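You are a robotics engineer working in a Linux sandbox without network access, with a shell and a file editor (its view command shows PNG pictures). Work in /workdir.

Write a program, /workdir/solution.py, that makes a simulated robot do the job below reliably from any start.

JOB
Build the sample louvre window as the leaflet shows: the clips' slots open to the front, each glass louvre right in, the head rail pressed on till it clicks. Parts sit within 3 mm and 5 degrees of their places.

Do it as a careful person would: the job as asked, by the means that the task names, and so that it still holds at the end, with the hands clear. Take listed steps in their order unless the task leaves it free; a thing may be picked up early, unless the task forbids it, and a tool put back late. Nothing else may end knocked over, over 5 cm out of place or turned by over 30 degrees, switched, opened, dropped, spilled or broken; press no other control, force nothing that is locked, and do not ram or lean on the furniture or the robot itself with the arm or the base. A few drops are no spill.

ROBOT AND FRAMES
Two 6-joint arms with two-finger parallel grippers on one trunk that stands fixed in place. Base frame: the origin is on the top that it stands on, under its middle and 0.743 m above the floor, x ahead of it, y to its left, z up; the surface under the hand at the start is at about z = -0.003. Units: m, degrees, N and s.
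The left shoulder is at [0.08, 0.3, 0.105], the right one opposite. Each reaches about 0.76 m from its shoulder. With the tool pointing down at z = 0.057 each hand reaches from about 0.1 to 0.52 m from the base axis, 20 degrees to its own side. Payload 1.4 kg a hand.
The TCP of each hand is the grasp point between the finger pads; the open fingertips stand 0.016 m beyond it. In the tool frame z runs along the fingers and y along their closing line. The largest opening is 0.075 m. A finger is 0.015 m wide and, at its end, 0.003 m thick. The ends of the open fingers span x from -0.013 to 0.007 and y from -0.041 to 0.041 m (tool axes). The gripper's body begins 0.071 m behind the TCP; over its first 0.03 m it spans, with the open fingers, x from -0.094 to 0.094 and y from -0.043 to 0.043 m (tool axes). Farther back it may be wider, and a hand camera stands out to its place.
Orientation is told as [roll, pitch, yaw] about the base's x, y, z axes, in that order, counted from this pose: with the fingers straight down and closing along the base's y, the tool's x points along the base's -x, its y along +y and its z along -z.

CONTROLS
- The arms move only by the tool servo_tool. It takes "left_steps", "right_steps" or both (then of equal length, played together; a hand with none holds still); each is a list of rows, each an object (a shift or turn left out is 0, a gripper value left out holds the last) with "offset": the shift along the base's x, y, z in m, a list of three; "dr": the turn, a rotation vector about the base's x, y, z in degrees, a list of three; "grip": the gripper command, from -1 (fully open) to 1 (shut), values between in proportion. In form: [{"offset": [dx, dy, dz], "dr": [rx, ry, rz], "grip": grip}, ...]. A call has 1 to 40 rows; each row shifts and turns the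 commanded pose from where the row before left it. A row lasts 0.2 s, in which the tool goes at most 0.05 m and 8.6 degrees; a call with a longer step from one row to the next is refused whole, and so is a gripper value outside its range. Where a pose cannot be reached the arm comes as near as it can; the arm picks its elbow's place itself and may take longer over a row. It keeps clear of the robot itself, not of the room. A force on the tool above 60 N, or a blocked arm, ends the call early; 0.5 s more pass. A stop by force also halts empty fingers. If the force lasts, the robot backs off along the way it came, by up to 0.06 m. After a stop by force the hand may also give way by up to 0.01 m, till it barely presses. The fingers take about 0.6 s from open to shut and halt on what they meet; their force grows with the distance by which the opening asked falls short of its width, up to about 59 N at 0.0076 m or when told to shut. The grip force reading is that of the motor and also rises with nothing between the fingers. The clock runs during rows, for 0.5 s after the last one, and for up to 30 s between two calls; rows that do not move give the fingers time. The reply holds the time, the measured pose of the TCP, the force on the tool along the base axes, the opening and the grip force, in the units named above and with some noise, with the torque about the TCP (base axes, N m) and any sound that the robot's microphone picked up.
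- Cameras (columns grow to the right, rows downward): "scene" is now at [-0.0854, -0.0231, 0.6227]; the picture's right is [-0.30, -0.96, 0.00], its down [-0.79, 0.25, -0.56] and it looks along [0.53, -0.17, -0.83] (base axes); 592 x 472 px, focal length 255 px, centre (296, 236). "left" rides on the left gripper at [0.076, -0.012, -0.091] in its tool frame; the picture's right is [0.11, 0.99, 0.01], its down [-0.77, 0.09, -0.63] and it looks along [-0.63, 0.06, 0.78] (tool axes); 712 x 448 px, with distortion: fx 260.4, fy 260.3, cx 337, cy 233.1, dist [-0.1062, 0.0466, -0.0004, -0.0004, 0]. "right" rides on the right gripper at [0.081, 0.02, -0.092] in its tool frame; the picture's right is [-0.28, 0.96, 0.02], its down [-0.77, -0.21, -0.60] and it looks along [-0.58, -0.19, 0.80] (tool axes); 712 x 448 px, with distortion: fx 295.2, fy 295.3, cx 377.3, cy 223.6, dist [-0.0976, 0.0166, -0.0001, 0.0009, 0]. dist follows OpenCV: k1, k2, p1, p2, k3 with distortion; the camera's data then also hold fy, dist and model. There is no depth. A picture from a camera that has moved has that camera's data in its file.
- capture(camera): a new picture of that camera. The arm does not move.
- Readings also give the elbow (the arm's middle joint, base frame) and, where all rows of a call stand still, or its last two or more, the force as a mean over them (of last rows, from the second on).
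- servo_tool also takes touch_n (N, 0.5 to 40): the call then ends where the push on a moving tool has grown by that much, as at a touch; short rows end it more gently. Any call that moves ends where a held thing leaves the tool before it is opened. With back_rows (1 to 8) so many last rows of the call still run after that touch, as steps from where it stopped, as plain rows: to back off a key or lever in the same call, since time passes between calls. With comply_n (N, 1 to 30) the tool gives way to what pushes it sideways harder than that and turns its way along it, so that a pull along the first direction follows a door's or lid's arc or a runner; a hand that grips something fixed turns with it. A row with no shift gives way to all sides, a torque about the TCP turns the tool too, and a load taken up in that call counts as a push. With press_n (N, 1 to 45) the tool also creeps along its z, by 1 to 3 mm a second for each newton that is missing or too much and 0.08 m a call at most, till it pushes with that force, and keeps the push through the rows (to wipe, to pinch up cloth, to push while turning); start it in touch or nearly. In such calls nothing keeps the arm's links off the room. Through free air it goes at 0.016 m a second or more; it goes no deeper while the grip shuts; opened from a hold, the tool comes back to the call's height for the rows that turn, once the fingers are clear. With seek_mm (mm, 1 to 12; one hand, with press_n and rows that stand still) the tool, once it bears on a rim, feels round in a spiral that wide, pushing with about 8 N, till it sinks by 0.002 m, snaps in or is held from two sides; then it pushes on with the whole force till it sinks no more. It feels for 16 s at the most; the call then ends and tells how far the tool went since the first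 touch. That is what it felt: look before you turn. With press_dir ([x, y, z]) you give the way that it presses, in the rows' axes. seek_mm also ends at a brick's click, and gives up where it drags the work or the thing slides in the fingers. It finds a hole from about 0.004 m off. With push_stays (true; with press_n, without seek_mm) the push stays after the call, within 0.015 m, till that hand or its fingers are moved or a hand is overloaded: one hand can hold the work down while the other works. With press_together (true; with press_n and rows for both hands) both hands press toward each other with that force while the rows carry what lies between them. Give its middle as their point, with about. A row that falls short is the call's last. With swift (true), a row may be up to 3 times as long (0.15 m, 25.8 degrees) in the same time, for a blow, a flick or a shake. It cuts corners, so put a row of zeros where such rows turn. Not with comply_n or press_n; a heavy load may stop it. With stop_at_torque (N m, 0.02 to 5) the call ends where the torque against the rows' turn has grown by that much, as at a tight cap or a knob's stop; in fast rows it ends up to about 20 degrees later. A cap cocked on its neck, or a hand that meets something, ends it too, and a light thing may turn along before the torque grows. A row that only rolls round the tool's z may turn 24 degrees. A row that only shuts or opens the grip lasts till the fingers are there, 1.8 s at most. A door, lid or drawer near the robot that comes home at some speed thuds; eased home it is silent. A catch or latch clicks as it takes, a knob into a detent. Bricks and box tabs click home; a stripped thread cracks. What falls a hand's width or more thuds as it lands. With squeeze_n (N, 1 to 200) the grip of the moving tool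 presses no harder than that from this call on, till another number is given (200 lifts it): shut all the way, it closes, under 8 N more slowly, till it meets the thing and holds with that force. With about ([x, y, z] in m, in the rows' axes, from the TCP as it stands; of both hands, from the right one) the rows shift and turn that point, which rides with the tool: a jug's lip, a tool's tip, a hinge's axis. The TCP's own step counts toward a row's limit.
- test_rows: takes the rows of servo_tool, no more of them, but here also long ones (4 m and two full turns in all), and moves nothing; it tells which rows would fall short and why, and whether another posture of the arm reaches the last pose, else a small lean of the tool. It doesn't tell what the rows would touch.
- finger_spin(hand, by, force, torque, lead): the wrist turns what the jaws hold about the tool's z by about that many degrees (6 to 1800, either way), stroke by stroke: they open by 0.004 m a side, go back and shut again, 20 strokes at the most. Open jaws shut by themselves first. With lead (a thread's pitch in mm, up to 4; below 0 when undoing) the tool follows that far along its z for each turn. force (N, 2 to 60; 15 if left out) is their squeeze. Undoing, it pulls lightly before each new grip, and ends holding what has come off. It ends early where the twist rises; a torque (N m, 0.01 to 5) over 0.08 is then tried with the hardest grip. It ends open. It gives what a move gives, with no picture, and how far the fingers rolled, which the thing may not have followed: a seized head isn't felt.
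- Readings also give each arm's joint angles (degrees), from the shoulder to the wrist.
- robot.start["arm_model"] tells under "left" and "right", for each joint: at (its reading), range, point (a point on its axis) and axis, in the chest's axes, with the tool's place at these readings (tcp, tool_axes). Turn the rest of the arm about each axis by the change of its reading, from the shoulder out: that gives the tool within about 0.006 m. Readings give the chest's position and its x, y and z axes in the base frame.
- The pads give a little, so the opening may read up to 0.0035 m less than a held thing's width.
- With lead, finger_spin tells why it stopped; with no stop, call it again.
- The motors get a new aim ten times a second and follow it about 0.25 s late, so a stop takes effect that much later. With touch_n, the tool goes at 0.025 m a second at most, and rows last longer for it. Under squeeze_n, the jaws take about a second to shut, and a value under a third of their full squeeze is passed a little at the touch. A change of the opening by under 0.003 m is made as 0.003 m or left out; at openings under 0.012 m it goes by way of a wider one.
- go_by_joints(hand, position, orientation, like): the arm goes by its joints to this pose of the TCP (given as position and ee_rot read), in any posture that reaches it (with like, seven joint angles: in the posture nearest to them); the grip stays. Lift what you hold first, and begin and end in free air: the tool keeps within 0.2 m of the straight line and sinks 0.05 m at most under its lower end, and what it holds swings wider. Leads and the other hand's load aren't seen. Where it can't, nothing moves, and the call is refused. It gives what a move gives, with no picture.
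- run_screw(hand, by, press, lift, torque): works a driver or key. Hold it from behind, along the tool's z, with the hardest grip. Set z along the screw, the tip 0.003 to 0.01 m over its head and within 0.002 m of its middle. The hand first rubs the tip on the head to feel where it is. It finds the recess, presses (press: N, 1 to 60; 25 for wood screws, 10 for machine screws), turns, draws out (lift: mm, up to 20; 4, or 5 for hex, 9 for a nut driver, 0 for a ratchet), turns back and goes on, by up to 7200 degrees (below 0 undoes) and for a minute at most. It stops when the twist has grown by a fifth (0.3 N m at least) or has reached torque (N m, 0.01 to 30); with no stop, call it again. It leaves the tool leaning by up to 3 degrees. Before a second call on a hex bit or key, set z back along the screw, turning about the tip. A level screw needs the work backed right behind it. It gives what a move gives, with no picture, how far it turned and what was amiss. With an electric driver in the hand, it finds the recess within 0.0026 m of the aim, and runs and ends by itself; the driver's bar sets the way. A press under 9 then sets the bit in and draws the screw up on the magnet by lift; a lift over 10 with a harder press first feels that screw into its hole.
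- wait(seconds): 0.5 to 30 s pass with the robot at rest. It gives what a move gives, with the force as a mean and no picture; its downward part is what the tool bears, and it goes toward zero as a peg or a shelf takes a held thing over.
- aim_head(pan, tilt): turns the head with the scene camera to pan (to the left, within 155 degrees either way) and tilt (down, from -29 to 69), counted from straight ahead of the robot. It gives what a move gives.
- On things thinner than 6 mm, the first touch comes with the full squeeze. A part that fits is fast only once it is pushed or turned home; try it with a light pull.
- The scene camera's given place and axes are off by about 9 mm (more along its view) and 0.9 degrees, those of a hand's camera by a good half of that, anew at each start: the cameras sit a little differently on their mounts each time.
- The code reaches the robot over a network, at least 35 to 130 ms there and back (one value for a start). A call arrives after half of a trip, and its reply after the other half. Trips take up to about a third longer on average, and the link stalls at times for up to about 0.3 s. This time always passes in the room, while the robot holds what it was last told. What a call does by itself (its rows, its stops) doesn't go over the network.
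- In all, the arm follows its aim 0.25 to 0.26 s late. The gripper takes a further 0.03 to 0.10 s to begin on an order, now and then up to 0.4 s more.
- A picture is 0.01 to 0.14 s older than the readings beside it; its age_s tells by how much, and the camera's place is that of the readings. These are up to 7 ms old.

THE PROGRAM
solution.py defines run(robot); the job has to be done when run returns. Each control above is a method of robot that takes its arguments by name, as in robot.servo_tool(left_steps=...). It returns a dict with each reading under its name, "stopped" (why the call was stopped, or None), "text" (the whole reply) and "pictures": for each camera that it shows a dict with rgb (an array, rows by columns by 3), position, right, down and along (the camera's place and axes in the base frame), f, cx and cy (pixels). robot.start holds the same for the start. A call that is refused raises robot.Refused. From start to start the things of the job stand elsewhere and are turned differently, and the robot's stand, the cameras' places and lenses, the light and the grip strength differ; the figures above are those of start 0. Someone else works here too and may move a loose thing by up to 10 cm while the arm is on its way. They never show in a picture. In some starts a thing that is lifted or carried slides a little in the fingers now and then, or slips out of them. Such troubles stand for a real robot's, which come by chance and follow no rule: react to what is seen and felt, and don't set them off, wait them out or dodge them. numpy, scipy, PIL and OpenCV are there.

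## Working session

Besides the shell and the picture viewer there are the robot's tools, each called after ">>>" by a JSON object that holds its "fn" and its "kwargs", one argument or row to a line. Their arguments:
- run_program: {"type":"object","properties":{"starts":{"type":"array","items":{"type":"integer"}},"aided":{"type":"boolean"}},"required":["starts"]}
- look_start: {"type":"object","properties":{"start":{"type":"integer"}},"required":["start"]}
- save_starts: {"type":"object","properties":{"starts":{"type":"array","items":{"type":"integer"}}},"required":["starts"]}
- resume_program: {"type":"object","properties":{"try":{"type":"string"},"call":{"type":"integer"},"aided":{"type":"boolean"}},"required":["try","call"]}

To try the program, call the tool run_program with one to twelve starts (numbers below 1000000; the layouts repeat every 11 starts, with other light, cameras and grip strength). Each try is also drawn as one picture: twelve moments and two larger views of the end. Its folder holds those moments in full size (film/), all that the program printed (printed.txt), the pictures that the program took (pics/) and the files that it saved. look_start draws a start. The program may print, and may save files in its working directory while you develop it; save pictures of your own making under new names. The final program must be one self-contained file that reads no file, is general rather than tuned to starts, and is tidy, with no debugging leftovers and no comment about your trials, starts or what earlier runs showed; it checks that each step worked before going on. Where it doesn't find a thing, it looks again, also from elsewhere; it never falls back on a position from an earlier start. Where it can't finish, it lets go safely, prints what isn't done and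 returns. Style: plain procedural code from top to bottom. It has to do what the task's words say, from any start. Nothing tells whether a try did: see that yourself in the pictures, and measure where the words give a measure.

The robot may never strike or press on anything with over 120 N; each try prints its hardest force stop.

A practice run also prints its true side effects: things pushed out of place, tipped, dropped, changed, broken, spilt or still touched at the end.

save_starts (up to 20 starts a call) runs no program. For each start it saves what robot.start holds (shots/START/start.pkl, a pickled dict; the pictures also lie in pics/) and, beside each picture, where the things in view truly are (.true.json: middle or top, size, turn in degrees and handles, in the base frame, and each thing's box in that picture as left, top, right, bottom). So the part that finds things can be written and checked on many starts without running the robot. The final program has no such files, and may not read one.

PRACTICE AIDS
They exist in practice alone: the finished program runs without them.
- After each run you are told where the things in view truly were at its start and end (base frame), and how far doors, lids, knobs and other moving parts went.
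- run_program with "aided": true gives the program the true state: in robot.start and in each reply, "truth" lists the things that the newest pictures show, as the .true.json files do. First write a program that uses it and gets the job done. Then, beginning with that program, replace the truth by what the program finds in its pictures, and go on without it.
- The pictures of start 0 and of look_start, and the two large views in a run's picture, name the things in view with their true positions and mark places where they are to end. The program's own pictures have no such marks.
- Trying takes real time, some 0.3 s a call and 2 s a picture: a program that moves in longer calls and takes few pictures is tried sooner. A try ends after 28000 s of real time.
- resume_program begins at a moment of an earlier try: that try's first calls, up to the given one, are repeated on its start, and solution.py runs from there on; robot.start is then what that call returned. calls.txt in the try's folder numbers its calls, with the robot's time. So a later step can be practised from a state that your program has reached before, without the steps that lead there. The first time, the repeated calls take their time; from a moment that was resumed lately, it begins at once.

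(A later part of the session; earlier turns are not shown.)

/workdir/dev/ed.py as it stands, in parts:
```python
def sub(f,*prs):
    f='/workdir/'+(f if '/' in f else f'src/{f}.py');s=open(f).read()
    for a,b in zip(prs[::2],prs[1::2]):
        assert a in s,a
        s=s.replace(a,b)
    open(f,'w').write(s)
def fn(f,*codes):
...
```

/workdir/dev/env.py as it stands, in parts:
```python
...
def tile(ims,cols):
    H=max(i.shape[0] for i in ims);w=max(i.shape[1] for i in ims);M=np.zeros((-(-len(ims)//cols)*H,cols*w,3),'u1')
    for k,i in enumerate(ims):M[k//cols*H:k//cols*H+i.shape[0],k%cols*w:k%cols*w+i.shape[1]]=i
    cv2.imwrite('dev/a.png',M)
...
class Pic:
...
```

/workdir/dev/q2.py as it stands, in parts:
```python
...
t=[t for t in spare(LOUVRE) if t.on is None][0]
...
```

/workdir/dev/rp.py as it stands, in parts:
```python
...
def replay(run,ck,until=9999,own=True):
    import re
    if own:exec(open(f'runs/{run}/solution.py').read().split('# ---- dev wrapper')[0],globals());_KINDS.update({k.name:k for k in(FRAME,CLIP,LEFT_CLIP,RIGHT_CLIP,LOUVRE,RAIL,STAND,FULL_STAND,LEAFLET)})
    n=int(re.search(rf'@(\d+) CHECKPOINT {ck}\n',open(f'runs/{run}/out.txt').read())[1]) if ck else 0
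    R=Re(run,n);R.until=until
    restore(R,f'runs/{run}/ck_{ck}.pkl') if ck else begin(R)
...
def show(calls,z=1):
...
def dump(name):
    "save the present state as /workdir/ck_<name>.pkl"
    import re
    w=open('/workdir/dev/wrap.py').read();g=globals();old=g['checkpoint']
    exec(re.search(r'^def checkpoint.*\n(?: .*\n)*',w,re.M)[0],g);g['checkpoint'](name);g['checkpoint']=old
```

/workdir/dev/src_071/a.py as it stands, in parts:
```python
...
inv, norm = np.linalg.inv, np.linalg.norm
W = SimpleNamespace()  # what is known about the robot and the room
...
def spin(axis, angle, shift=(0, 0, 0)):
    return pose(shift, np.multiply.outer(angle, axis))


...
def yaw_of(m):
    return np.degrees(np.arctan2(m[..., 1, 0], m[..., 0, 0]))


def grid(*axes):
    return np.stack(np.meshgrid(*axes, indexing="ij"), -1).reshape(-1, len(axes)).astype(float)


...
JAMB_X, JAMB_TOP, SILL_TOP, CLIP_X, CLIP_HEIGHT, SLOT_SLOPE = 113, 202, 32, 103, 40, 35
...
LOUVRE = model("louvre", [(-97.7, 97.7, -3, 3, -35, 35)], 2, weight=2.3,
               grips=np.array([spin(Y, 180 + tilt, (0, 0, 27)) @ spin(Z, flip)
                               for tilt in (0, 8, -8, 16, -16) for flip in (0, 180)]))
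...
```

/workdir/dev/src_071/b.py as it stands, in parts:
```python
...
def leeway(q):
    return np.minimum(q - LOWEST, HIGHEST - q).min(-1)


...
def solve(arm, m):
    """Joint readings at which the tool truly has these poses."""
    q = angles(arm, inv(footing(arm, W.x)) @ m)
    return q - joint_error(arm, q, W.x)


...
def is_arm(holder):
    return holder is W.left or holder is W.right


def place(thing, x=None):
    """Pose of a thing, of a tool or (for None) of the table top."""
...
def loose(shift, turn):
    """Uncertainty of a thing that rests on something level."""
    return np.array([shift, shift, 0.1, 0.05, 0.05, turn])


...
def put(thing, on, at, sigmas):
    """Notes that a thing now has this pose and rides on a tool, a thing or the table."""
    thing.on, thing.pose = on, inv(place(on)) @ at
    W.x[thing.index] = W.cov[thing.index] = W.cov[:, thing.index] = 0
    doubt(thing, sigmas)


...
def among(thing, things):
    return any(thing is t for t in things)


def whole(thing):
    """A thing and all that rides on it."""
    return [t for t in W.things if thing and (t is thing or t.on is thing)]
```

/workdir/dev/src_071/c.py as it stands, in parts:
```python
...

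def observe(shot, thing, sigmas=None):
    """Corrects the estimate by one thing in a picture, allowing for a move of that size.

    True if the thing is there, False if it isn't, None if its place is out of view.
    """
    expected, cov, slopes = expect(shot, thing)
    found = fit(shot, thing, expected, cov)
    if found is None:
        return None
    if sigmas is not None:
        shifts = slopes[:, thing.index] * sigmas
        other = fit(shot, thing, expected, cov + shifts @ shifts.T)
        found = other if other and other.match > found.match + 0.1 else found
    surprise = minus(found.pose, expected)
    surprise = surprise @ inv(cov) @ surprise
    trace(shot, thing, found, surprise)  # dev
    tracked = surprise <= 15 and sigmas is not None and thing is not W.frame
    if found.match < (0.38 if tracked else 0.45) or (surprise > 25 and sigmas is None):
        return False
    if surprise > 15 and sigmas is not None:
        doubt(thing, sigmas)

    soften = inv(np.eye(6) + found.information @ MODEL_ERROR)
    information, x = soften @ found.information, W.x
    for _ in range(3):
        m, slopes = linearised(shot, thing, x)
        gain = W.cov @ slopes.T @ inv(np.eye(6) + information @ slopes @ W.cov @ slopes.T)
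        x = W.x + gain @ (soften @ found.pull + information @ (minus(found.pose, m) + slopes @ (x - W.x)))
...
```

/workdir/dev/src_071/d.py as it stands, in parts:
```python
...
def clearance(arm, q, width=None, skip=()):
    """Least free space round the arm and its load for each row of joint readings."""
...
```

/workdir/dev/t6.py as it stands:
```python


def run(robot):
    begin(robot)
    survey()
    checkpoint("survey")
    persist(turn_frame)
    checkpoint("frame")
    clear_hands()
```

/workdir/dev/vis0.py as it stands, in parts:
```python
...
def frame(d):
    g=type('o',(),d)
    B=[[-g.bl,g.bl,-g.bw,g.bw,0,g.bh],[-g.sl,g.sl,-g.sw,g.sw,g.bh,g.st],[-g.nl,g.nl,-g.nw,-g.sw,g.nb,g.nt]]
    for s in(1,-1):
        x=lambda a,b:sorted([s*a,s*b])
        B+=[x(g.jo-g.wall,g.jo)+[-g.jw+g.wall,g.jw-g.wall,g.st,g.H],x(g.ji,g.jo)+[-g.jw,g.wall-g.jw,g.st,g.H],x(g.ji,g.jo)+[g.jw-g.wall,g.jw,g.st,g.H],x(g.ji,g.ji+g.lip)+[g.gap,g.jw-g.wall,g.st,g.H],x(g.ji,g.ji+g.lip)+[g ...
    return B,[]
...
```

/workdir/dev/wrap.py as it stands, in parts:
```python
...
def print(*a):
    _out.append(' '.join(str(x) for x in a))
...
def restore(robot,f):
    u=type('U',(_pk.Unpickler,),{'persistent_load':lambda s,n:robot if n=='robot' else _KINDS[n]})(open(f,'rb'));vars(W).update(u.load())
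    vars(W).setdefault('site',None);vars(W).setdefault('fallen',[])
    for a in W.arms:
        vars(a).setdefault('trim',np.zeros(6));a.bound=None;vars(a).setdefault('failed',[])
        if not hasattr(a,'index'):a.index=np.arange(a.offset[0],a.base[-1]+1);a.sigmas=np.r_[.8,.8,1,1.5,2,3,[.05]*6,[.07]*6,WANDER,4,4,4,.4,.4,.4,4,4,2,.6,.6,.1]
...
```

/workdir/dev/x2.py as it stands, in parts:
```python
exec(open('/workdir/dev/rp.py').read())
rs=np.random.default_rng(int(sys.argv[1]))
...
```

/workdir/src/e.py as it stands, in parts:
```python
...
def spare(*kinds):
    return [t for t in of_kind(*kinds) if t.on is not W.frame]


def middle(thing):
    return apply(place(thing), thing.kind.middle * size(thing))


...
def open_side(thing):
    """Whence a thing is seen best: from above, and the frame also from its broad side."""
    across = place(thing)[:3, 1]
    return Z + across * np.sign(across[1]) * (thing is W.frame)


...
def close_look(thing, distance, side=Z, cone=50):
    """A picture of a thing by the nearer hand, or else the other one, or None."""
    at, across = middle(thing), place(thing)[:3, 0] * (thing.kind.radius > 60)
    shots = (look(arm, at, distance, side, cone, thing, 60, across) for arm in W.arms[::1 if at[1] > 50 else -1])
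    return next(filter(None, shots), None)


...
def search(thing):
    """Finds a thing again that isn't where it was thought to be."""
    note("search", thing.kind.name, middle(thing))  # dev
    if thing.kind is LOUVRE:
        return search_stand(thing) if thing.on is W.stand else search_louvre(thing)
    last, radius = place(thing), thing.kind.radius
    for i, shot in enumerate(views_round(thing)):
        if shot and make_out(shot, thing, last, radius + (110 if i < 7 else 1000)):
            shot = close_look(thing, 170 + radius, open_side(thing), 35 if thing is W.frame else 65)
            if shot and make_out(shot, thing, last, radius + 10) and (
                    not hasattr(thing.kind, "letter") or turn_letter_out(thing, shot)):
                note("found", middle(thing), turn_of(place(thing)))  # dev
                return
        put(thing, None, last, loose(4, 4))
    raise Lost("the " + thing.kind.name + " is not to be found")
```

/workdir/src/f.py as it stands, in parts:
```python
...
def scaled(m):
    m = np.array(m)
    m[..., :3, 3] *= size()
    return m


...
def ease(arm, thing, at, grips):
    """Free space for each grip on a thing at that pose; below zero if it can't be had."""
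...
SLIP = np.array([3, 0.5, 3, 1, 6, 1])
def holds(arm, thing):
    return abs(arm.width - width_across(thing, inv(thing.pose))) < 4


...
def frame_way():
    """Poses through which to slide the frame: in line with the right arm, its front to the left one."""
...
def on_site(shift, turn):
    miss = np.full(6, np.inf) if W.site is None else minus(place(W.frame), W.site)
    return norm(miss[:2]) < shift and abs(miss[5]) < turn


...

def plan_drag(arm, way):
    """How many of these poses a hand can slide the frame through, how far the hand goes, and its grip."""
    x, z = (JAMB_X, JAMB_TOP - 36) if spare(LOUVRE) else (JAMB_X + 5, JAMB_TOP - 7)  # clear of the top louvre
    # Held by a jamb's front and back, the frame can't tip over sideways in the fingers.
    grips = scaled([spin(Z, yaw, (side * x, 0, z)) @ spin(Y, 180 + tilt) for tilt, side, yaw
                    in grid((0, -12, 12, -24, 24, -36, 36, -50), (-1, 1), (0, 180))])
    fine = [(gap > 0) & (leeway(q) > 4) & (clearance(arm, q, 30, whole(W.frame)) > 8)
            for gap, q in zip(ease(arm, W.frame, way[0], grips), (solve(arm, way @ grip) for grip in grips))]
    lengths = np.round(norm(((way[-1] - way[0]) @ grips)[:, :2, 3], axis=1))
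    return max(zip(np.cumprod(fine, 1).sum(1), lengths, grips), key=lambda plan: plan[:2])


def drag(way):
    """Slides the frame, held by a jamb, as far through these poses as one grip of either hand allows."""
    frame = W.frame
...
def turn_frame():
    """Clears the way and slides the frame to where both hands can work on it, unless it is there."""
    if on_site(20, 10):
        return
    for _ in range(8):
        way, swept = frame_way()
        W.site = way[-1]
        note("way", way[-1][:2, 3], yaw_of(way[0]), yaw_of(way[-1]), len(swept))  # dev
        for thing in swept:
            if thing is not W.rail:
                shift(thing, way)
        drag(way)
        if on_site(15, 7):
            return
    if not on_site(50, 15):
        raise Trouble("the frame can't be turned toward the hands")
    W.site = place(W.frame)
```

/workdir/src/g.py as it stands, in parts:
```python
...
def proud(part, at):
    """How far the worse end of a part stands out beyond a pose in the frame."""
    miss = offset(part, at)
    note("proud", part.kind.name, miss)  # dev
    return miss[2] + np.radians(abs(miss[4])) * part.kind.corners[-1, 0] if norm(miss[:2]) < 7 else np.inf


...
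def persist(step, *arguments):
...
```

```bash
cd /workdir && cat > dev/x5.py <<'E'
exec(open('/workdir/dev/rp.py').read())
replay('076_start124','survey',136)
ims=show([97,100,110,135],1)
try: persist(turn_frame)
except End: pass
tile(list(ims.values()))
E
grep -n "def tile" -A8 dev/env.py; time python dev/x5.py | tail -5
```

```text
19:def tile(ims,cols):
20-    H=max(i.shape[0] for i in ims);w=max(i.shape[1] for i in ims);M=np.zeros((-(-len(ims)//cols)*H,cols*w,3),'u1')
21-    for k,i in enumerate(ims):M[k//cols*H:k//cols*H+i.shape[0],k%cols*w:k%cols*w+i.shape[1]]=i
22-    cv2.imwrite('dev/a.png',M)
23-def vs(at,tr,key,per):
24-    t=min([t for t in tr if key in t['name']],key=lambda t:norm(np.array(t['centre'][:2])*1e3-at[:2,3]))
25-    return round(norm(np.array(t['centre'][:2])*1e3-at[:2,3])),round((yaw_of(at)-t['yaw']-180*('right' in t['name'])+per/2)%per-per/2)
26-_w=open('dev/wrap.py').read();import pickle as _pk;exec(_w[_w.index('def note'):])
27-def checkpoint(n):pass
  @129 dragged [ 11.7  -16.01   0.29   0.06   0.06  -3.2 ]
  @130 way [ 343.27 -185.55] 71.25391946663802 -158.0 0
  @132 drag 6 [121.77   0.   178.88] [ 0.77  0.   -0.64] right
  @135 search frame [ 494.07 -182.37  105.74]
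  @136 cands []Traceback (most recent call last):
  File "/workdir/dev/x5.py", line 6, in <module>
    tile(list(ims.values()))
    ~~~~^^^^^^^^^^^^^^^^^^^^
TypeError: tile() missing 1 required positional argument: 'cols'

real	0m40.813s
user	0m38.695s
sys	0m0.955s
```

```bash
cd /workdir && sed -i 's/values()))/values()),2)/' dev/x5.py && python dev/x5.py | tail -1
```

```text
  @136 cands []
```

View /workdir/dev/a.png

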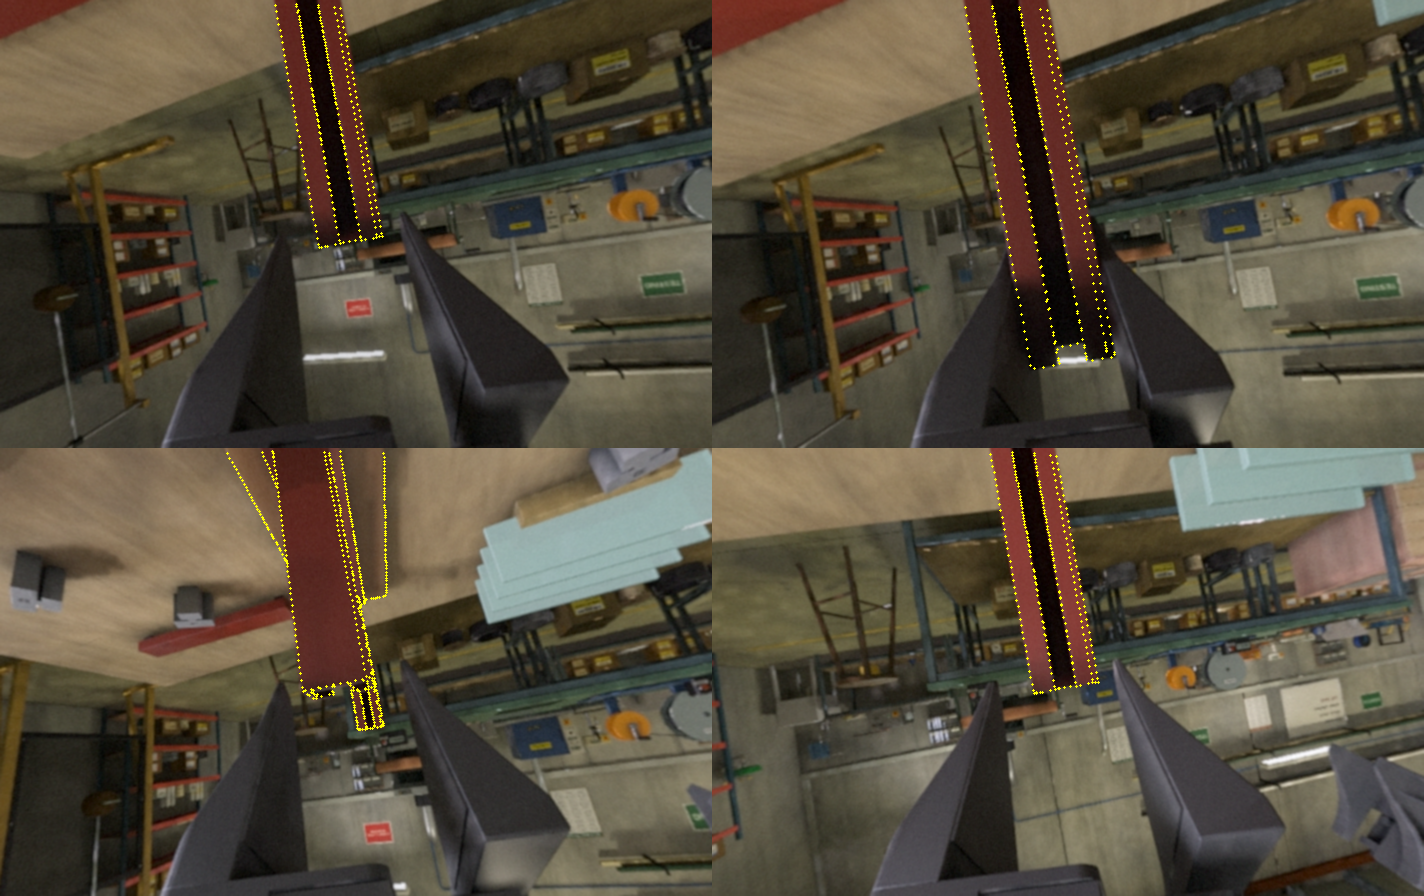

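```bash
cd /workdir && sed -n '1,/^def recover/p' src/g.py
```

```text
# ------------------------------------------------------------------ building

NUDGE = np.array([3, 3, 0.3, 0.6, 0.1, 1])
SEATED = np.array([0.5, 0.5, 0.7, 1, 0.5, 0.7])


def watch(arm, point, side, whim):
    """Takes that hand to where it sees a point of the frame from one of the frame's sides."""
    target, side = apply(place(W.frame), np.multiply(point, size())), place(W.frame)[:3, :3] @ side
    shots = (look(arm, target, distance, side, cone, W.frame, whim, askance=28)
             for distance, cone in ((245, 35), (290, 50), (210, 65)))
    return next(filter(None, shots), None)


def edges_of(shot, thing):
    """Pixels and normals of the edges that a thing should show in a picture."""
    m = relative(shot, thing, W.x)
    return outline(shot, m, thing.kind, in_view(shot, thing, m))


def measure(part):
    """Sees with both hands where the frame and the held part are. False if one of them is gone."""
    arm, frame_seen, part_seen = part.on, [], []
    for each in (arm, other_arm(arm)):
        shot = take(each)
        frame_seen.append(observe(shot, W.frame, NUDGE))
        part_seen.append(observe(shot, part, SLIP) or observe(shot, part, np.r_[part.kind.radius / 4, SLIP[1:]]))
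    return holds(arm, part) and any(part_seen) and part_seen[1] is not False and any(frame_seen)


def offset(part, at):
    """Shift and turn of a part against a pose in the frame, in that pose's axes."""
    return minus(inv(place(W.frame) @ at) @ place(part), np.eye(4))


def proud(part, at):
    """How far the worse end of a part stands out beyond a pose in the frame."""
    miss = offset(part, at)
    note("proud", part.kind.name, miss)  # dev
    return miss[2] + np.radians(abs(miss[4])) * part.kind.corners[-1, 0] if norm(miss[:2]) < 7 else np.inf


def holding_at(part, at):
    """The tool pose that brings a held part to this pose in the frame."""
    return carrying(part.on, place(W.frame) @ at)


def ways_round(part):
    """The turns after which a part is the same as before."""
    return pose(turn=[0 * Z, 180 * Z, 180 * X, 180 * Y][:4 if part.kind is LOUVRE else 2 if part is W.rail else 1])


def face_outward(part, seat):
    """Of the ways round that a held part fits its seat, takes the easiest one for the arm."""
    ways = part.pose @ ways_round(part)
    part.pose = ways[leeway(solve(part.on, place(W.frame) @ seat @ inv(ways))).argmax()]


def oversee(part, inside, view, whim):
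    """Takes the free hand to where it sees both the frame and the held part, clear of the part's way in."""
    arm = part.on
    arm.bound = solve(arm, holding_at(part, inside @ pose(-50 * Z)))
    shots = (watch(other_arm(arm), *view, whim + more) for more in (5, 100, 200))
    if not any(shot and len(edges_of(shot, part)[0]) > 40 and len(edges_of(shot, W.frame)[0]) > 130 for shot in shots):
        rest(other_arm(arm))
    arm.bound = None


def lead_in(part, ways, inside, *view):
    """Tries ways of poses in the frame, the first three by sight and the rest by feel, till a part is inside."""
    arm, name = part.on, part.kind.name
    if not travel(arm, solve(arm, holding_at(part, ways[0][0]))):
        raise Trouble("the " + name + " did not get to the frame")
    for i, (far, near, nearest, *by_feel) in enumerate(ways):
        oversee(part, inside, view, 100 * i)
        for at, tolerance in ((near, 3), (nearest, 1.3)):
            if not measure(part):
                raise Trouble("the " + name + " or the frame is out of place")
            glide(arm, holding_at(part, at), step=5)
            settle(arm, holding_at(part, at), tolerance, 2)
        note("nearest", offset(part, nearest))  # dev
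        glide(arm, *holding_at(part, np.repeat(by_feel, 4, 0)), step=2)
        if measure(part) and proud(part, inside) < 0:
            return
        if not holds(arm, part):
            set_opening(arm, opening_for(part, inv(part.pose)))
        glide(arm, pose(20 * (place(W.frame) @ inside)[:3, 2]) @ tool(arm), holding_at(part, far), step=4)
        settle(arm, holding_at(part, far), 3, 1)
        doubt(part, SLIP / 2)
    raise Trouble("the " + name + " does not go in")


def stands_out(shot, part):
    """Whether a picture shows those edges of a part that the rest of the work would not give as well."""
    (at, normals), things = edges_of(shot, part), W.things
    W.things = [t for t in things if t is not part]
    own = (cdist(at, np.vstack([edges_of(shot, t)[0] for t in whole(W.frame)])) > 3).all(1)
    W.things = things
    note("own", own.sum(), round(nearness(shot, at, normals, 2.5)[own].sum() / (own.sum() + 3), 2))  # dev
    return nearness(shot, at, normals, 2.5)[own].sum() > 0.38 * (own.sum() + 3)


def confirm(arm, part, side):
    """Sees with that hand, if need be from several places, that a part sits in its seat."""
    shot = take(arm)
    for attempt in range(7):
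        if shot and observe(shot, W.frame, NUDGE) and observe(shot, part, 3 * SEATED):
            miss = offset(part, part.pose)
            note("seated", part.kind.name, miss)  # dev
            near = abs(miss[2]) < 3 and norm(miss[:2]) < 6 and norm(miss[3:]) < 5  # sideways, the seat holds it
            if near and stands_out(shot, part):
                rest(W.left)
                return
            put(part, W.frame, place(W.frame) @ part.pose, SEATED)
        rest(other_arm(arm))
        if attempt == 2:
            search(W.frame)
        shot = watch(arm, np.minimum(part.pose[:3, 3] / size(), 150), side, 200)
    search(part)
    raise Trouble("the " + part.kind.name + " did not stay in its seat")


def lower(clip, height):
    """Takes a clip down its channel as far as the hand has room, easing off wherever it sticks."""
    arm, heights, stuck = clip.on, range(JAMB_TOP - 18, height, -4), 0
    # Drawn a little toward the shoulder, the clip comes free as the wrist yields, instead of wedging.
    down = holding_at(clip, pose(1.5 * X) @ np.array([clip_at(clip.kind, h) for h in heights]))
    down = down[:max(3, np.cumprod(clearance(arm, solve(arm, down), 60, [clip]) > 4).sum())]
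    done = 0
    while done < len(down) and stuck < 3:
        steps = down[done:done + 4]
        glide(arm, *steps, step=5)
        lag = minus(tool(arm), steps[-1])[2]
        note("lower", done, minus(tool(arm), steps[-1]))  # dev
        done += len(steps)
        if lag > 5:
            done, stuck = max(0, done - 1 - int(lag / 4)), stuck + 1
            glide(arm, *(down[done] @ spin(Y, [0, 2, -2, 0])), step=2)
    return down[0]


def fit_clip(kind, level):
    """Dips a corner of the clip's foot into the channel, slides it to the walls, stands it up and lowers it."""
    turn_frame()
    arm, height, clip = W.right, SILL_TOP + level * CLIP_HEIGHT, fetch(spare(kind))

    def at(lean, gap, rise, pull=0):
        # Under a downward push the soft wrist yields outward, away from the near jamb's back wall.
        return pose(X * (pull if kind is RIGHT_CLIP else 0.4 * gap)) @ leaning(kind, lean, gap, rise)

    ways = [[at(0.7, 2, 25), at(1, gap, 9), at(1, gap, 5), at(1, gap, -3), at(1, gap, -10, 2),
             at(1, -1.5, -10, 5), at(0, -1.5, -11, 5), at(0, 0, -16)] for gap in (1.7, 2.5, 1, 2)]
    lead_in(clip, ways, clip_at(kind, JAMB_TOP - 6), (kind.side * CLIP_X, 0, 170), (0, -1, 0.5))
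    top = lower(clip, height)
    if holds(arm, clip) and offset(clip, clip_at(kind, JAMB_TOP - 12))[2] > 0:
        glide(arm, pose(Z * 30) @ top, holding_at(clip, ways[0][0]), step=4)
        raise Trouble("the " + kind.name + " sticks at the top of its channel")
    set_opening(arm, 44 * size() + 15)
    put(clip, W.frame, place(W.frame) @ clip_at(kind, height), SEATED)
    glide(arm, top, before(arm, pose(Z * 19) @ top, 30), step=15)
    confirm(W.left, clip, (-0.4 * kind.side, -1, 0.6))


def fit_louvre(level):
    """Leads one corner of a louvre into the mouth of its slot, then the other, and pushes it right in."""
    turn_frame()
    arm, louvre, corner = W.left, take_louvre(), np.array([97.7, 0, -35]) * size()
    height = SILL_TOP + level * CLIP_HEIGHT
    seat = scaled(spin(X, 90 - SLOT_SLOPE, (0, 13.9, height + 5.7)) @ pose(Z * 35))
    face_outward(louvre, seat)

    def at(out, lead=0, gap=0, up=0, twist=0):
        turn = np.degrees(np.array([0, lead, -twist]) / (2 * corner[0]))
        return seat @ pose(corner + (-gap, up, out * size()), turn) @ pose(-corner)

    ways = [[at(out, 14, gap, up) for out in (78, 62, 57, 44)]
            + [at(44, 14, gap, 4), at(37, 16, gap, 3), at(37, 16, -2, 0, -2.5), at(37, 7, -2, 0, -2.5),
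               at(37, 7, -2, 0, 2.5), at(32, 0, -1, 0, 1.5)]
            for gap, up in ((2.5, -2.5), (3.5, -3.5), (2.5, -1.5), (4, -2.5))]
    lead_in(louvre, ways, at(39), (0, -35, height + 26), (0, -0.2, 1))
    for beyond in (4, 9, 15):
        glide(arm, holding_at(louvre, at(-beyond)), step=3)
        seen = measure(louvre)
        if not seen or proud(louvre, seat) < 1.5:
            break
    if holds(arm, louvre) and not ((seen or check(W.right, W.frame)) and proud(louvre, seat) < 2.5):
        glide(arm, holding_at(louvre, at(78)), step=4)
        raise Trouble("the louvre does not go right in")
    home = tool(arm)
    put(louvre, W.frame, place(W.frame) @ seat, SEATED)
    glide(arm, home)
    set_opening(arm, 26)
    glide(arm, home @ pose(-55 * Z), step=12)
    confirm(W.right, louvre, (0, -0.3, 1))


def clicked():
    return "snap" in W.heard or "click" in W.heard


def press(arm, at, point, force):
    """Presses down with a point of the tool, ever harder till the rail clicks or that force is reached."""
    q = solve(arm, at)
    way = q - np.outer(np.arange(0, force + 5, 4), give(arm, q, point))
    for i in range(1, len(way)):
        if clicked() or arm.force[2] > force or not follow(arm, way[[i]], still=2):
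            break
    note("pressed", 4 * i, arm.force, minus(tool(arm), at))  # dev
    follow(arm, way[i - 1::-1])


def fit_rail():
    """Dips the back edges of the rail's plugs into the jambs, slides them to the wall and pushes them in."""
    turn_frame()
    arm, rail, seat = W.right, take_rail(), scaled(spin(Z, 180, Z * JAMB_TOP))
    face_outward(rail, seat)
    W.heard = ""

    def at(lean, x, gap, rise, dip=0):
        edge = np.array([0, -11.5, -10]) * size()
        return seat @ pose((x, edge[1] + gap, rise), (9 * lean, dip, 0)) @ pose(-edge)

    ways = [[at(0.7, 0, gap, 22), at(1, x, gap, 8), at(1, x, gap, 4), at(1, x, gap, -3), at(1, x, gap, -8, 1),
             at(1, x, -4, -8, 1), at(0, x, -3, -10, 1), at(0, -1, -1, -15, 2.5)]
            for x, gap in ((-0.7, 1.5), (-2, 2.5), (0.5, 0.5), (-3, 1.5))]
    lead_in(rail, ways, seat @ pose(Z * 8.5 * size()), (0, 0, 170), (0, -1, 0.3))
    press(arm, tool(arm), 10 * Z, 10)
    home = tool(arm)
    put(rail, W.frame, place(W.frame) @ seat @ pose(Z * (0 if clicked() else 1.5)), SEATED)
    glide(arm, home)
    set_opening(arm, 58)
    glide(arm, before(arm, home, 22), before(arm, home), step=12)
    confirm(W.left, rail, (0, -1, 0.3))


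def press_rail_home():
    """Till the rail clicks, presses on its middle and its ends with the fingers as upright as they go."""
    arm = W.right
    for x in (0, 70, -50, 0):
        poses = place(W.frame) @ scaled(spin(Z, 180, (x, 0, JAMB_TOP + 17))) @ spin(Y, np.arange(170, 140, -2))
        poses = poses @ pose(-16 * Z)
        target = poses[np.minimum(leeway(solve(arm, poses)), 5).argmax()]
        if not clicked() and travel(arm, solve(arm, before(arm, target))):
            if observe(take(arm), W.rail, SEATED) is False:
                raise Trouble("the frame is out of place")
            set_opening(arm, 12)
            glide(arm, pose(Z * 6) @ target, step=8)
            settle(arm, pose(Z * 6) @ target, 2, 2)
            press(arm, target, 16 * Z, 52)
            glide(arm, pose(Z * 6) @ target, before(arm, target), step=12)
    if not clicked():
        raise Trouble("the head rail does not click")
    put(W.rail, W.frame, place(W.frame) @ scaled(spin(Z, 180, Z * JAMB_TOP)), SEATED)
    confirm(W.left, W.rail, (0, -1, 0.3))


# ------------------------------------------------------------------ the job


def put_away(arm):
    """Sets down what a hand holds: where it was taken, or else on a free place. False if there is none."""
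    thing = held(arm)
    places = list(place(thing.home[0]) @ thing.home[1] @ ways_round(thing))
    if thing.kind is not LOUVRE:
        places += [pose(np.r_[spot - places[0][:2, 3], 0]) @ places[0] for spot in free_spots(thing, ())]
    for at in [pose(Z * lift) @ at for lift in (0, 4, 8) for at in places]:
        if ease(arm, thing, at, (inv(place(thing)) @ tool(arm))[None])[0] > 0:
            set_down(arm, at)
            return True
    return False


def recover():
```

```bash
cd /workdir && cat > dev/x5.py <<'E'
exec(open('/workdir/dev/rp.py').read())
replay('076_start142','survey',78)
try: persist(turn_frame)
except End: pass
dump('s142')
print(middle(W.frame), yaw_of(place(W.frame)), open_side(W.frame), W.frame.kind.radius)
travel=lambda arm,q:(print('view',arm.name,q.round()),True)[1]
take=lambda arm:True
for cone in (35,35,50,65):
    print(cone, close_look(W.frame,170+W.frame.kind.radius,open_side(W.frame),cone))
o=open_side(W.frame)*(-1,-1,1)
for cone in (35,35,50,65):
    print('other',cone, close_look(W.frame,170+W.frame.kind.radius,o,cone))
E
python dev/x5.py | tail -22
```

```text
  @69 haul [-2.09  3.18  3.28  0.91  0.08  0.57] [ 0.6  -0.13 -0.55 -1.2  -2.77 -2.81] [ 1.6 -1.8  0.3] 30.900000000000002
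  @73 search frame [ 390.77 -150.88  101.05]
  @74 cands []
  @75 cands []
  @78 cands [1.1  0.99]
  @78 CHECKPOINT s142
[ 390.77 -150.88  101.05] 108.39359484441893 [0.95 0.32 1.  ] 185.070256929632
35 None
view left [ -19.   28.   54.   79.  141. -112.]
35 True
view left [-49.  -0.  73.  66.  93. 108.]
50 True
view left [-39.  16.  59.  72. 111. 103.]
65 True
view right [ 35. -14.  87.  83.  99.  17.]
other 35 True
view right [-13. -19. 100.  80.  52. -50.]
other 35 True
view right [ -2. -12.  88.  84.  63.   5.]
other 50 True
view right [ 18. -25.  96.  78.  83. -44.]
other 65 True
```

```bash
cd /workdir && cat dev/x2.py; cat dev/ed.py; grep -n "failed" src/*.py
```

```text
exec(open('/workdir/dev/rp.py').read())
rs=np.random.default_rng(int(sys.argv[1]))
for n in eval(sys.argv[2]):
  for k in range(int(sys.argv[3])):
    restore(Pic(),f'runs/071_start{n}/ck_survey.pkl')
    if k:
        p0=W.frame.pose.copy()
        while 1:
            W.frame.pose=pose((*rs.uniform(-70,70,2),0))@p0@spin(Z,rs.uniform(-15,15))
            if room(apply(place(W.frame),FRAME.points[::5]*size()),0,[W.frame]).min()>3:break
    o=[f'{n} {n%11} {place(W.frame)[:2,3].round()} {round(yaw_of(place(W.frame)))}:']
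    for _ in range(7):
        way,swept=frame_way();W.site=way[-1]
        W.things=[u for u in W.things if not among(u,swept) or u is W.rail]
        plans=[(arm,*plan_drag(arm,way)) for arm in (W.right,W.left)]
        arm,count,_,grip=max(plans,key=lambda p:p[1])
        put(W.frame,None,way[max(count-1,0)],loose(1,1))
        o.append(f"{''.join(s.kind.name[0] for s in swept)} {arm.name[0].upper()}{count}({plans[0][1]},{plans[1][1]})>{round(yaw_of(place(W.frame)))}")
        if on_site(15,7) or count<2:break
    print(*o,'OK' if on_site(15,7) else 'FAIL',flush=True)
def sub(f,*prs):
    f='/workdir/'+(f if '/' in f else f'src/{f}.py');s=open(f).read()
    for a,b in zip(prs[::2],prs[1::2]):
        assert a in s,a
        s=s.replace(a,b)
    open(f,'w').write(s)
def fn(f,*codes):
    "replace top-level functions by name (or append)"
    import re
    f=f'/workdir/src/{f}.py';s=open(f).read()
    for c in codes:
        c=c.strip('\n')+'\n';ns=[n for n in re.findall(r'^def (\w+)',c,re.M) if re.search(rf'^def {n}\(',s,re.M)]
        pat=lambda n:rf'^def {n}\(.*\n(?:(?:[ ].*)?\n)*?(?=\n*(?:^\S|\Z))'
        for n in ns[1:]:s=re.sub('\n\n'+pat(n),'',s,count=1,flags=re.M)
        s=re.sub(pat(ns[0]),lambda m:c,s,count=1,flags=re.M) if ns else s+'\n\n'+c
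    open(f,'w').write(s)
src/a.py:23:    """A step that has failed and may be tried again."""
src/b.py:124:    arm.q, arm.bound, arm.failed, arm.index = angles(arm, at), None, [], np.arange(first, len(W.x))
src/f.py:33:    """Which of these tool poses are unlike all at which a grip has failed."""
src/f.py:34:    return np.all([abs(solve(arm, poses) - q).max(1) > 7 for q in arm.failed], 0)
src/f.py:81:            arm.failed.append(solve(arm, target))
src/f.py:89:    arm.failed.append(solve(arm, target))
src/f.py:108:    arm.failed.append(solve(arm, target))
src/f.py:286:            arm.failed.append(solve(arm, place(thing) @ grip))
src/f.py:342:    arm.failed.append(solve(arm, target))
src/g.py:276:    """After a step has failed: finds what has fallen and the frame, and frees the hands for a new try."""
```

```bash
cd /workdir && python - <<'E'
import sys;sys.path.insert(0,'dev')
from ed import *
sub('c','''    tracked = surprise <= 15 and sigmas is not None and thing is not W.frame
    if found.match < (0.38 if tracked else 0.45) or (surprise > 25 and sigmas is None):
''','''    tracked = surprise <= 15 and sigmas is not None
    least = (0.32 if close else 0.45) if thing is W.frame else 0.38  # from close by, few edges of a jamb show
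    if found.match < (least if tracked else 0.45) or (surprise > 25 and sigmas is None):
''','def observe(shot, thing, sigmas=None):','def observe(shot, thing, sigmas=None, close=False):')
E
grep -n "check(" src/*.py
```

```text
src/f.py:53:def check(arm, *things, sigmas=None):
src/f.py:78:    if not check(arm, thing):
src/f.py:105:    if holds(arm, thing) and check(arm, thing):
src/f.py:125:    if not check(arm, thing, sigmas=loose(8, 10)):
src/f.py:133:    check(arm, thing)
src/f.py:285:        if not there or not check(arm, thing):
src/f.py:351:    check(arm, louvre)
src/f.py:371:    check(giver, thing)
src/f.py:380:    check(thing.on, thing)
src/g.py:188:    if holds(arm, louvre) and not ((seen or check(W.right, W.frame)) and proud(louvre, seat) < 2.5):
```

```bash
cd /workdir && python - <<'E'
import sys;sys.path.insert(0,'dev')
from ed import *
fn('f','''
def check(arm, thing, sigmas=None):
    """Takes a picture with a hand that is at a thing, and says whether that is where it should be."""
    return observe(take(arm), thing, SLIP if is_arm(thing.on) else loose(4, 3) if sigmas is None else sigmas, True)
''')
sub('g','''    if holds(arm, louvre) and not ((seen or check(W.right, W.frame)) and proud(louvre, seat) < 2.5):
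''','''    seen = seen or observe(take(W.right), W.frame, loose(4, 3))
    if holds(arm, louvre) and not (seen and proud(louvre, seat) < 2.5):
''')
sub('e','''    return Z + across * np.sign(across[1]) * (thing is W.frame)''','''    return Z + across * np.sign(across[1] - across[0]) * (thing is W.frame)''',
'''            shot = close_look(thing, 170 + radius, open_side(thing), 35 if thing is W.frame else 65)
''','''            view = thing, 170 + radius, open_side(thing)
            shot = (thing is W.frame and close_look(*view, 35)) or close_look(*view, 65)
''')
E
cat > dev/x6.py <<'E'
exec(open('/workdir/dev/rp.py').read())
restore(Pic(),'runs/076_start124/ck_survey.pkl')
way,swept=frame_way();W.things=[u for u in W.things if not among(u,swept) or u is W.rail]
print([round(yaw_of(w)) for w in way]);print([tuple(w[:2,3].round().astype(int).tolist()) for w in way[::4]], JAMB_TOP, JAMB_X)
for arm in W.arms:
  for side in (-1,1):
    for dz in (7,36,70,100):
      rows=[]
      for tilt,yaw in grid((0,-12,12,-24,24,-36,36,-50,50,-62,62),(0,180)):
        g=scaled(spin(Z,yaw,(side*(JAMB_X+5),0,JAMB_TOP-dz))@spin(Y,180+tilt))
        q=solve(arm,way@g);ok=(leeway(q)>4)&(clearance(arm,q,30,whole(W.frame))>8)
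        s=''
        for i,w in enumerate(way):
            if ok[i]:
                put(W.frame,None,w,loose(1,1));s+='#' if ease(arm,W.frame,w,g[None])[0]>0 else '+'
            else:s+='.'
        if ok.sum()>2:rows.append((ok.sum(),s,tilt,yaw))
      for r in sorted(rows)[::-1][:3]:print(arm.name[0],f'{side:2} {dz:3}',*r[1:])
E
time python dev/x6.py
```

```text
[48, 55, 62, 69, 75, 82, 89, 96, 102, 109, 116, 122, 129, 136, 143, 149, 156, 163, 170, 176, -177, -170, -163, -157, -150]
[(483, -154), (479, -171), (469, -184), (450, -187), (421, -179), (382, -162), (337, -140)] 202 113
l  1   7 ......##############..... -62.0 180.0
l  1   7 .......+###########...... -50.0 180.0
l  1   7 ..........#+#####........ -36.0 180.0
l  1  36 .....+##############..... -62.0 180.0
l  1  36 ......+############...... -50.0 180.0
l  1  36 ........+########........ -36.0 180.0
l  1  70 ......##############..... -50.0 180.0
l  1  70 .....###.#.##########.... -62.0 180.0
l  1  70 .......+############..... -36.0 180.0
l  1 100 .......#############..... -36.0 180.0
l  1 100 .....+#....##########.... -50.0 180.0
l  1 100 .....##....##########.... -62.0 180.0
r -1   7 ..........############### -50.0 180.0
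r -1   7 ..........############### -62.0 180.0
r -1   7 .............############ -36.0 180.0
r -1  36 .........################ -50.0 180.0
r -1  36 .........################ -62.0 180.0
r -1  36 ..........############### -36.0 180.0
r -1  70 ........################# -36.0 180.0
r -1  70 ........################# -50.0 180.0
r -1  70 .........################ -24.0 180.0
r -1 100 ......################### -24.0 180.0
r -1 100 .......################## -36.0 180.0
r -1 100 ........################# -50.0 180.0
r  1   7 ...............########## -36.0 180.0
r  1   7 ...............########## -50.0 180.0
r  1   7 ...............########## -62.0 180.0
r  1  36 ..............########### -24.0 180.0
r  1  36 ..............########### -36.0 180.0
r  1  36 ...............########## -12.0 180.0
r  1  70 ............############# 0.0 180.0
r  1  70 ............############# -12.0 180.0
r  1  70 ............############# -24.0 180.0
r  1 100 .......################## 12.0 180.0
r  1 100 ........################# 0.0 180.0
r  1 100 ..........############### -12.0 180.0
real	0m17.496s
user	0m16.927s
sys	0m0.335s
```

```bash
cd /workdir && sed -i 's/if ok.sum()>2:rows/if ok[:5].any():rows/' dev/x6.py && python dev/x6.py
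```

```text
[48, 55, 62, 69, 75, 82, 89, 96, 102, 109, 116, 122, 129, 136, 143, 149, 156, 163, 170, 176, -177, -170, -163, -157, -150]
[(483, -154), (479, -171), (469, -184), (450, -187), (421, -179), (382, -162), (337, -140)] 202 113
l  1  70 ....+..............#..... 62.0 0.0
l  1 100 ....#..............#..... 62.0 0.0
r -1   7 ####..................... -36.0 0.0
r -1   7 ####..................... -50.0 0.0
r -1   7 ####..................... -62.0 0.0
r -1  36 #####.................... -36.0 0.0
r -1  36 #####.................... -50.0 0.0
r -1  36 ####..................... -24.0 0.0
r -1  70 ######................... -12.0 0.0
r -1  70 ######................... -24.0 0.0
r -1  70 ######................... -36.0 0.0
r -1 100 ....########.......###### -12.0 180.0
r -1 100 ############............. 0.0 0.0
r -1 100 ...#########............. 12.0 0.0
r  1   7 ####+###................. -50.0 0.0
r  1   7 ########................. -62.0 0.0
r  1  36 #########................ -50.0 0.0
r  1  36 #########................ -62.0 0.0
r  1  70 +++#######............... -36.0 0.0
r  1  70 ##########............... -50.0 0.0
r  1  70 ##########............... -62.0 0.0
r  1 100 ############............. -36.0 0.0
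r  1 100 ###########.............. -50.0 0.0
r  1 100 ##########............... -62.0 0.0
```

```bash
cd /workdir && cat > dev/x7.py <<'E'
exec(open('/workdir/dev/rp.py').read())
restore(Pic(),'runs/076_start124/ck_survey.pkl')
way,swept=frame_way();W.things=[u for u in W.things if not among(u,swept) or u is W.rail]
arm=W.right
for k in (0,8):
 put(W.frame,None,way[k],loose(1,1))
 for side in (-1,1):
    for dz in (7,36,50,64):
      gs=scaled([spin(Z,0,(side*(JAMB_X),0,JAMB_TOP-dz))@spin(Y,180+tilt) for tilt in (0,-12,-24,-36,-50,-62)])
      q=solve(arm,way[k]@gs)
      print(k,side,dz,clearance(arm,q,70).round(),leeway(q).round())
E
python dev/x7.py; sed -n '/^def balls/,/^def /p' src/b.py; grep -n "HAND\b\|HAND =" src/b.py
```

```text
0 -1 7 [19. 19. 19. 19. 19. 19.] [-14.   0.  13.  25.  41.  44.]
0 -1 36 [19. 19. 19. 19. 19. 19.] [-4.  9. 21. 33. 48. 44.]
0 -1 50 [ 5.  4.  8. 10. 16. 19.] [ 0. 12. 24. 36. 51. 44.]
0 -1 64 [-10. -10.  -4.  -3.  10.  17.] [ 4. 16. 28. 39. 54. 44.]
0 1 7 [13.  3.  3.  9. 19. 19.] [-18. -12. -12. -12.  26.  51.]
0 1 36 [  3. -14.   0.  15.  19.  19.] [-15. -12. -12. -12.  37.  58.]
0 1 50 [ -1. -19.  -2.  10.  16.  19.] [-14. -12. -12. -12.  41.  61.]
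0 1 64 [ -6. -20. -13.  -3.  10.  17.] [-13. -12. -12.   6.  45.  64.]
8 -1 7 [ 10.   2.  -5. -11. -18. -17.] [-27. -29. -33. -38. -46. -56.]
8 -1 36 [ 19.  17.   9.   2.  -7. -14.] [-14. -27. -30. -35. -43. -54.]
8 -1 50 [  5.   4.   6.   2.  -2. -10.] [ -8. -16. -29. -34. -42. -52.]
8 -1 64 [-10. -10.  -4.  -6.  -0.  -5.] [ -3. -10. -19. -32. -41. -51.]
8 1 7 [-13.  -5.   5.  15.  19.  19.] [-24. -22. -20. -18.  -4.   2.]
8 1 36 [-0.  9. 19. 19. 19. 19.] [-22. -19. -14.  -1.   6.  11.]
8 1 50 [-4.  2.  8. 10. 16. 19.] [-20. -18.  -4.   4.  10.  15.]
8 1 64 [-15. -10.  -4.  -3.  10.  17.] [-19.  -9.   1.   8.  14.  18.]
def balls(arm, q, width=None):
    """Centres and radii of the balls that cover an arm at joint readings q."""
    x, z, r = FINGER_BALLS.T
    y = (arm.width if width is None else width) / 2 + r
    hand = np.vstack([LINK_BALLS[-1], np.r_[apply(arm.mount, (0, 0, -14)), 19],
                      np.c_[x, y, z, r], np.c_[x, -y, z, r]])
    local = LINK_BALLS[:-1] + [hand]
    return (np.concatenate([apply(m, b[:, :3]) for m, b in zip(links(arm, q, W.x), local)], -2),
            np.concatenate([b[:, 3] for b in local]))


# ------------------------------------------------------------------ the estimate


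def unknowns(sigmas):
```

```bash
cd /workdir && grep -n -A3 "^def whole" src/*.py && python - <<'E'
import sys;sys.path.insert(0,'dev')
from ed import *
fn('f','''
def plan_drag(arm, way):
    """How many of these poses a hand can slide the frame through, how far the hand goes, and its grip."""
    x, depths = (JAMB_X, (36, 58)) if spare(LOUVRE) else (JAMB_X + 5, 7)  # clear of the top louvre
    # Held by a jamb's front and back, the frame can't tip over sideways in the fingers.
    grips = scaled([spin(Z, yaw, (side * x, 0, JAMB_TOP - depth)) @ spin(Y, 180 + tilt) for depth, tilt, side, yaw
                    in grid(depths, (0, -12, 12, -24, 24, -36, 36, -50, -60), (-1, 1), (0, 180))])
    fitted = [t for t in W.things if t.on is W.frame]
    free = (ease(arm, W.frame, way[0], grips) > 0) & (clearance(arm, solve(arm, way[0] @ grips), 70, fitted) > 7)
    fine = [(leeway(q) > 4) & (clearance(arm, q, 30, whole(W.frame)) > 8)
            for q in (solve(arm, way @ grip) for grip in grips)]
    lengths = np.round(norm(((way[-1] - way[0]) @ grips)[:, :2, 3], axis=1))
    return max(zip(np.cumprod(fine, 1).sum(1) * free, lengths, grips), key=lambda plan: plan[:2])
''')
sub('f','''    if on_site(20, 10):
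        return
    for _ in range(8):
''','''    if on_site(20, 10):
        return
    W.left.failed, W.right.failed = [], []
    for _ in range(8):
''')
sub('dev/x2.py','''({plans[0][1]},{plans[1][1]})>''','''({plans[0][1]},{plans[1][1]} x{grip[0,3]:.0f} z{grip[2,3]:.0f} t{np.degrees(np.arccos(-grip[2,2])):.0f})>''')
E
(python dev/x2.py 0 '(113,108,109)' 6 > /tmp/o1 & python dev/x2.py 1 '(102,103,104,105,106,107,110,111,112)' 2 > /tmp/o2; wait; cat /tmp/o1 /tmp/o2)
```

```text
src/b.py:203:def whole(thing):
src/b.py-204-    """A thing and all that rides on it."""
src/b.py-205-    return [t for t in W.things if thing and (t is thing or t.on is thing)]
113 3 [ 478. -155.] 48: lrr R9(9,0 x122 z179 t50)>102  L17(7,17 x122 z155 t50)>174  R25(25,5 x-122 z179 t36)>-150 OK
113 3 [ 493. -123.] 49: lr R10(10,0 x122 z179 t50)>108  R25(25,18 x-122 z179 t50)>-150 OK
113 3 [ 432. -104.] 49: lrr R10(10,0 x122 z155 t50)>110  R25(25,18 x-122 z179 t36)>-150 OK
113 3 [ 450. -166.] 34: l R13(13,0 x122 z155 t50)>118  R25(25,17 x-122 z179 t24)>-150 OK
113 3 [ 425. -131.] 52: lrr R10(10,0 x122 z155 t50)>109  R25(25,19 x-122 z179 t50)>-154 OK
113 3 [ 494. -171.] 63: l R10(10,0 x122 z155 t50)>115  R25(25,18 x-122 z179 t24)>-154 OK
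108 9 [ 402. -142.] 71: ll L21(13,21 x104 z153 t50)>-173  R25(25,21 x-104 z153 t24)>-146 OK
108 9 [ 469. -116.] 75: ll L21(9,21 x104 z133 t60)>-169  R25(25,21 x-104 z153 t24)>-146 OK
108 9 [ 428. -158.] 60: ll R12(12,0 x104 z133 t24)>130  R25(25,24 x-104 z153 t24)>-146 OK
108 9 [ 433. -138.] 65: ll R12(12,0 x104 z133 t24)>133  R25(25,23 x-104 z153 t24)>-146 OK
108 9 [ 382. -132.] 65: ll L23(14,23 x-104 z133 t60)>-162  R25(25,17 x-104 z153 t24)>-146 OK
108 9 [ 415. -165.] 67: ll R10(10,0 x104 z133 t36)>122  R25(25,24 x-104 z153 t36)>-146 OK
109 10 [ 428. -131.] 63: l R10(10,0 x115 z147 t50)>117  R25(25,19 x-115 z169 t36)>-150 OK
109 10 [ 483. -169.] 67: ll R10(10,0 x115 z147 t50)>119  R25(25,19 x-115 z169 t36)>-150 OK
109 10 [ 405. -180.] 61: l R11(11,0 x115 z147 t50)>123  R25(25,18 x-115 z169 t24)>-150 OK
109 10 [ 470. -169.] 49: l R11(11,0 x115 z169 t36)>116  R25(25,19 x-115 z169 t24)>-150 OK
109 10 [ 415. -173.] 51: l R12(12,0 x115 z147 t50)>124  R25(25,18 x-115 z169 t24)>-150 OK
109 10 [ 439. -159.] 68: l R10(10,0 x115 z147 t50)>121  R25(25,19 x-115 z169 t24)>-150 OK
102 3 [506. -91.] 48: lr R10(10,0 x122 z155 t50)>109  R25(25,18 x-122 z179 t36)>-150 OK
102 3 [ 552. -103.] 50: lr R10(10,0 x122 z155 t60)>108  R25(25,17 x-122 z155 t50)>-150 OK
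103 4 [ 419. -139.] -149:  R25(25,0 x119 z175 t12)>-154 OK
103 4 [395. -98.] -154:  R25(25,0 x119 z175 t12)>-154 OK
104 5 [ 332. -145.] 165:  R25(25,16 x-105 z154 t24)>-150 OK
104 5 [ 326. -196.] 162:  R25(25,11 x-105 z154 t24)>-150 OK
105 6 [ 373. -172.] -161: r R25(25,0 x-110 z161 t24)>-150 OK
105 6 [ 332. -206.] -153: r R25(25,0 x-110 z161 t24)>-150 OK
106 7 [ 438. -134.] -134: lr R25(25,0 x121 z178 t12)>-150 OK
106 7 [ 503. -102.] -133: lr R25(25,0 x121 z178 t12)>-150 OK
107 8 [420. -21.] -107:  R25(25,8 x-107 z157 t50)>-154 OK
107 8 [389. -69.] -93:  R25(25,11 x-107 z157 t24)>-154 OK
110 0 [ 321. -164.] -156:  R25(25,0 x-108 z159 t24)>-150 OK
110 0 [ 323. -218.] -152:  R25(25,0 x-108 z159 t24)>-150 OK
111 1 [ 339. -216.] 141:  R25(25,17 x-104 z153 t24)>-154 OK
111 1 [ 378. -201.] 154:  R25(25,15 x-104 z153 t24)>-154 OK
112 2 [312. -98.] -129:  R25(25,13 x-104 z153 t24)>-150 OK
112 2 [247. -94.] -130:  R25(25,16 x-104 z153 t24)>-150 OK
```

```bash
cd /workdir && sed -n '/^def plan_drag/,$p' src/f.py | head -20 && sh dev/mk.sh dev/t6.py && python -c "import ast;ast.parse(open('solution.py').read())"
```

```text
def plan_drag(arm, way):
    """How many of these poses a hand can slide the frame through, how far the hand goes, and its grip."""
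    x, depths = (JAMB_X, (36, 58)) if spare(LOUVRE) else (JAMB_X + 5, 7)  # clear of the top louvre
    # Held by a jamb's front and back, the frame can't tip over sideways in the fingers.
    grips = scaled([spin(Z, yaw, (side * x, 0, JAMB_TOP - depth)) @ spin(Y, 180 + tilt) for depth, tilt, side, yaw
                    in grid(depths, (0, -12, 12, -24, 24, -36, 36, -50, -60), (-1, 1), (0, 180))])
    fitted = [t for t in W.things if t.on is W.frame]
    free = (ease(arm, W.frame, way[0], grips) > 0) & (clearance(arm, solve(arm, way[0] @ grips), 70, fitted) > 7)
    fine = [(leeway(q) > 4) & (clearance(arm, q, 30, whole(W.frame)) > 8)
            for q in (solve(arm, way @ grip) for grip in grips)]
    lengths = np.round(norm(((way[-1] - way[0]) @ grips)[:, :2, 3], axis=1))
    return max(zip(np.cumprod(fine, 1).sum(1) * free, lengths, grips), key=lambda plan: plan[:2])


def drag(way):
    """Slides the frame, held by a jamb, as far through these poses as one grip of either hand allows."""
    frame = W.frame
    for arm in W.arms:
        rest(arm)
    arm, count, _, grip = max(((arm, *plan_drag(arm, way)) for arm in (W.right, W.left)), key=lambda plan: plan[1])
```

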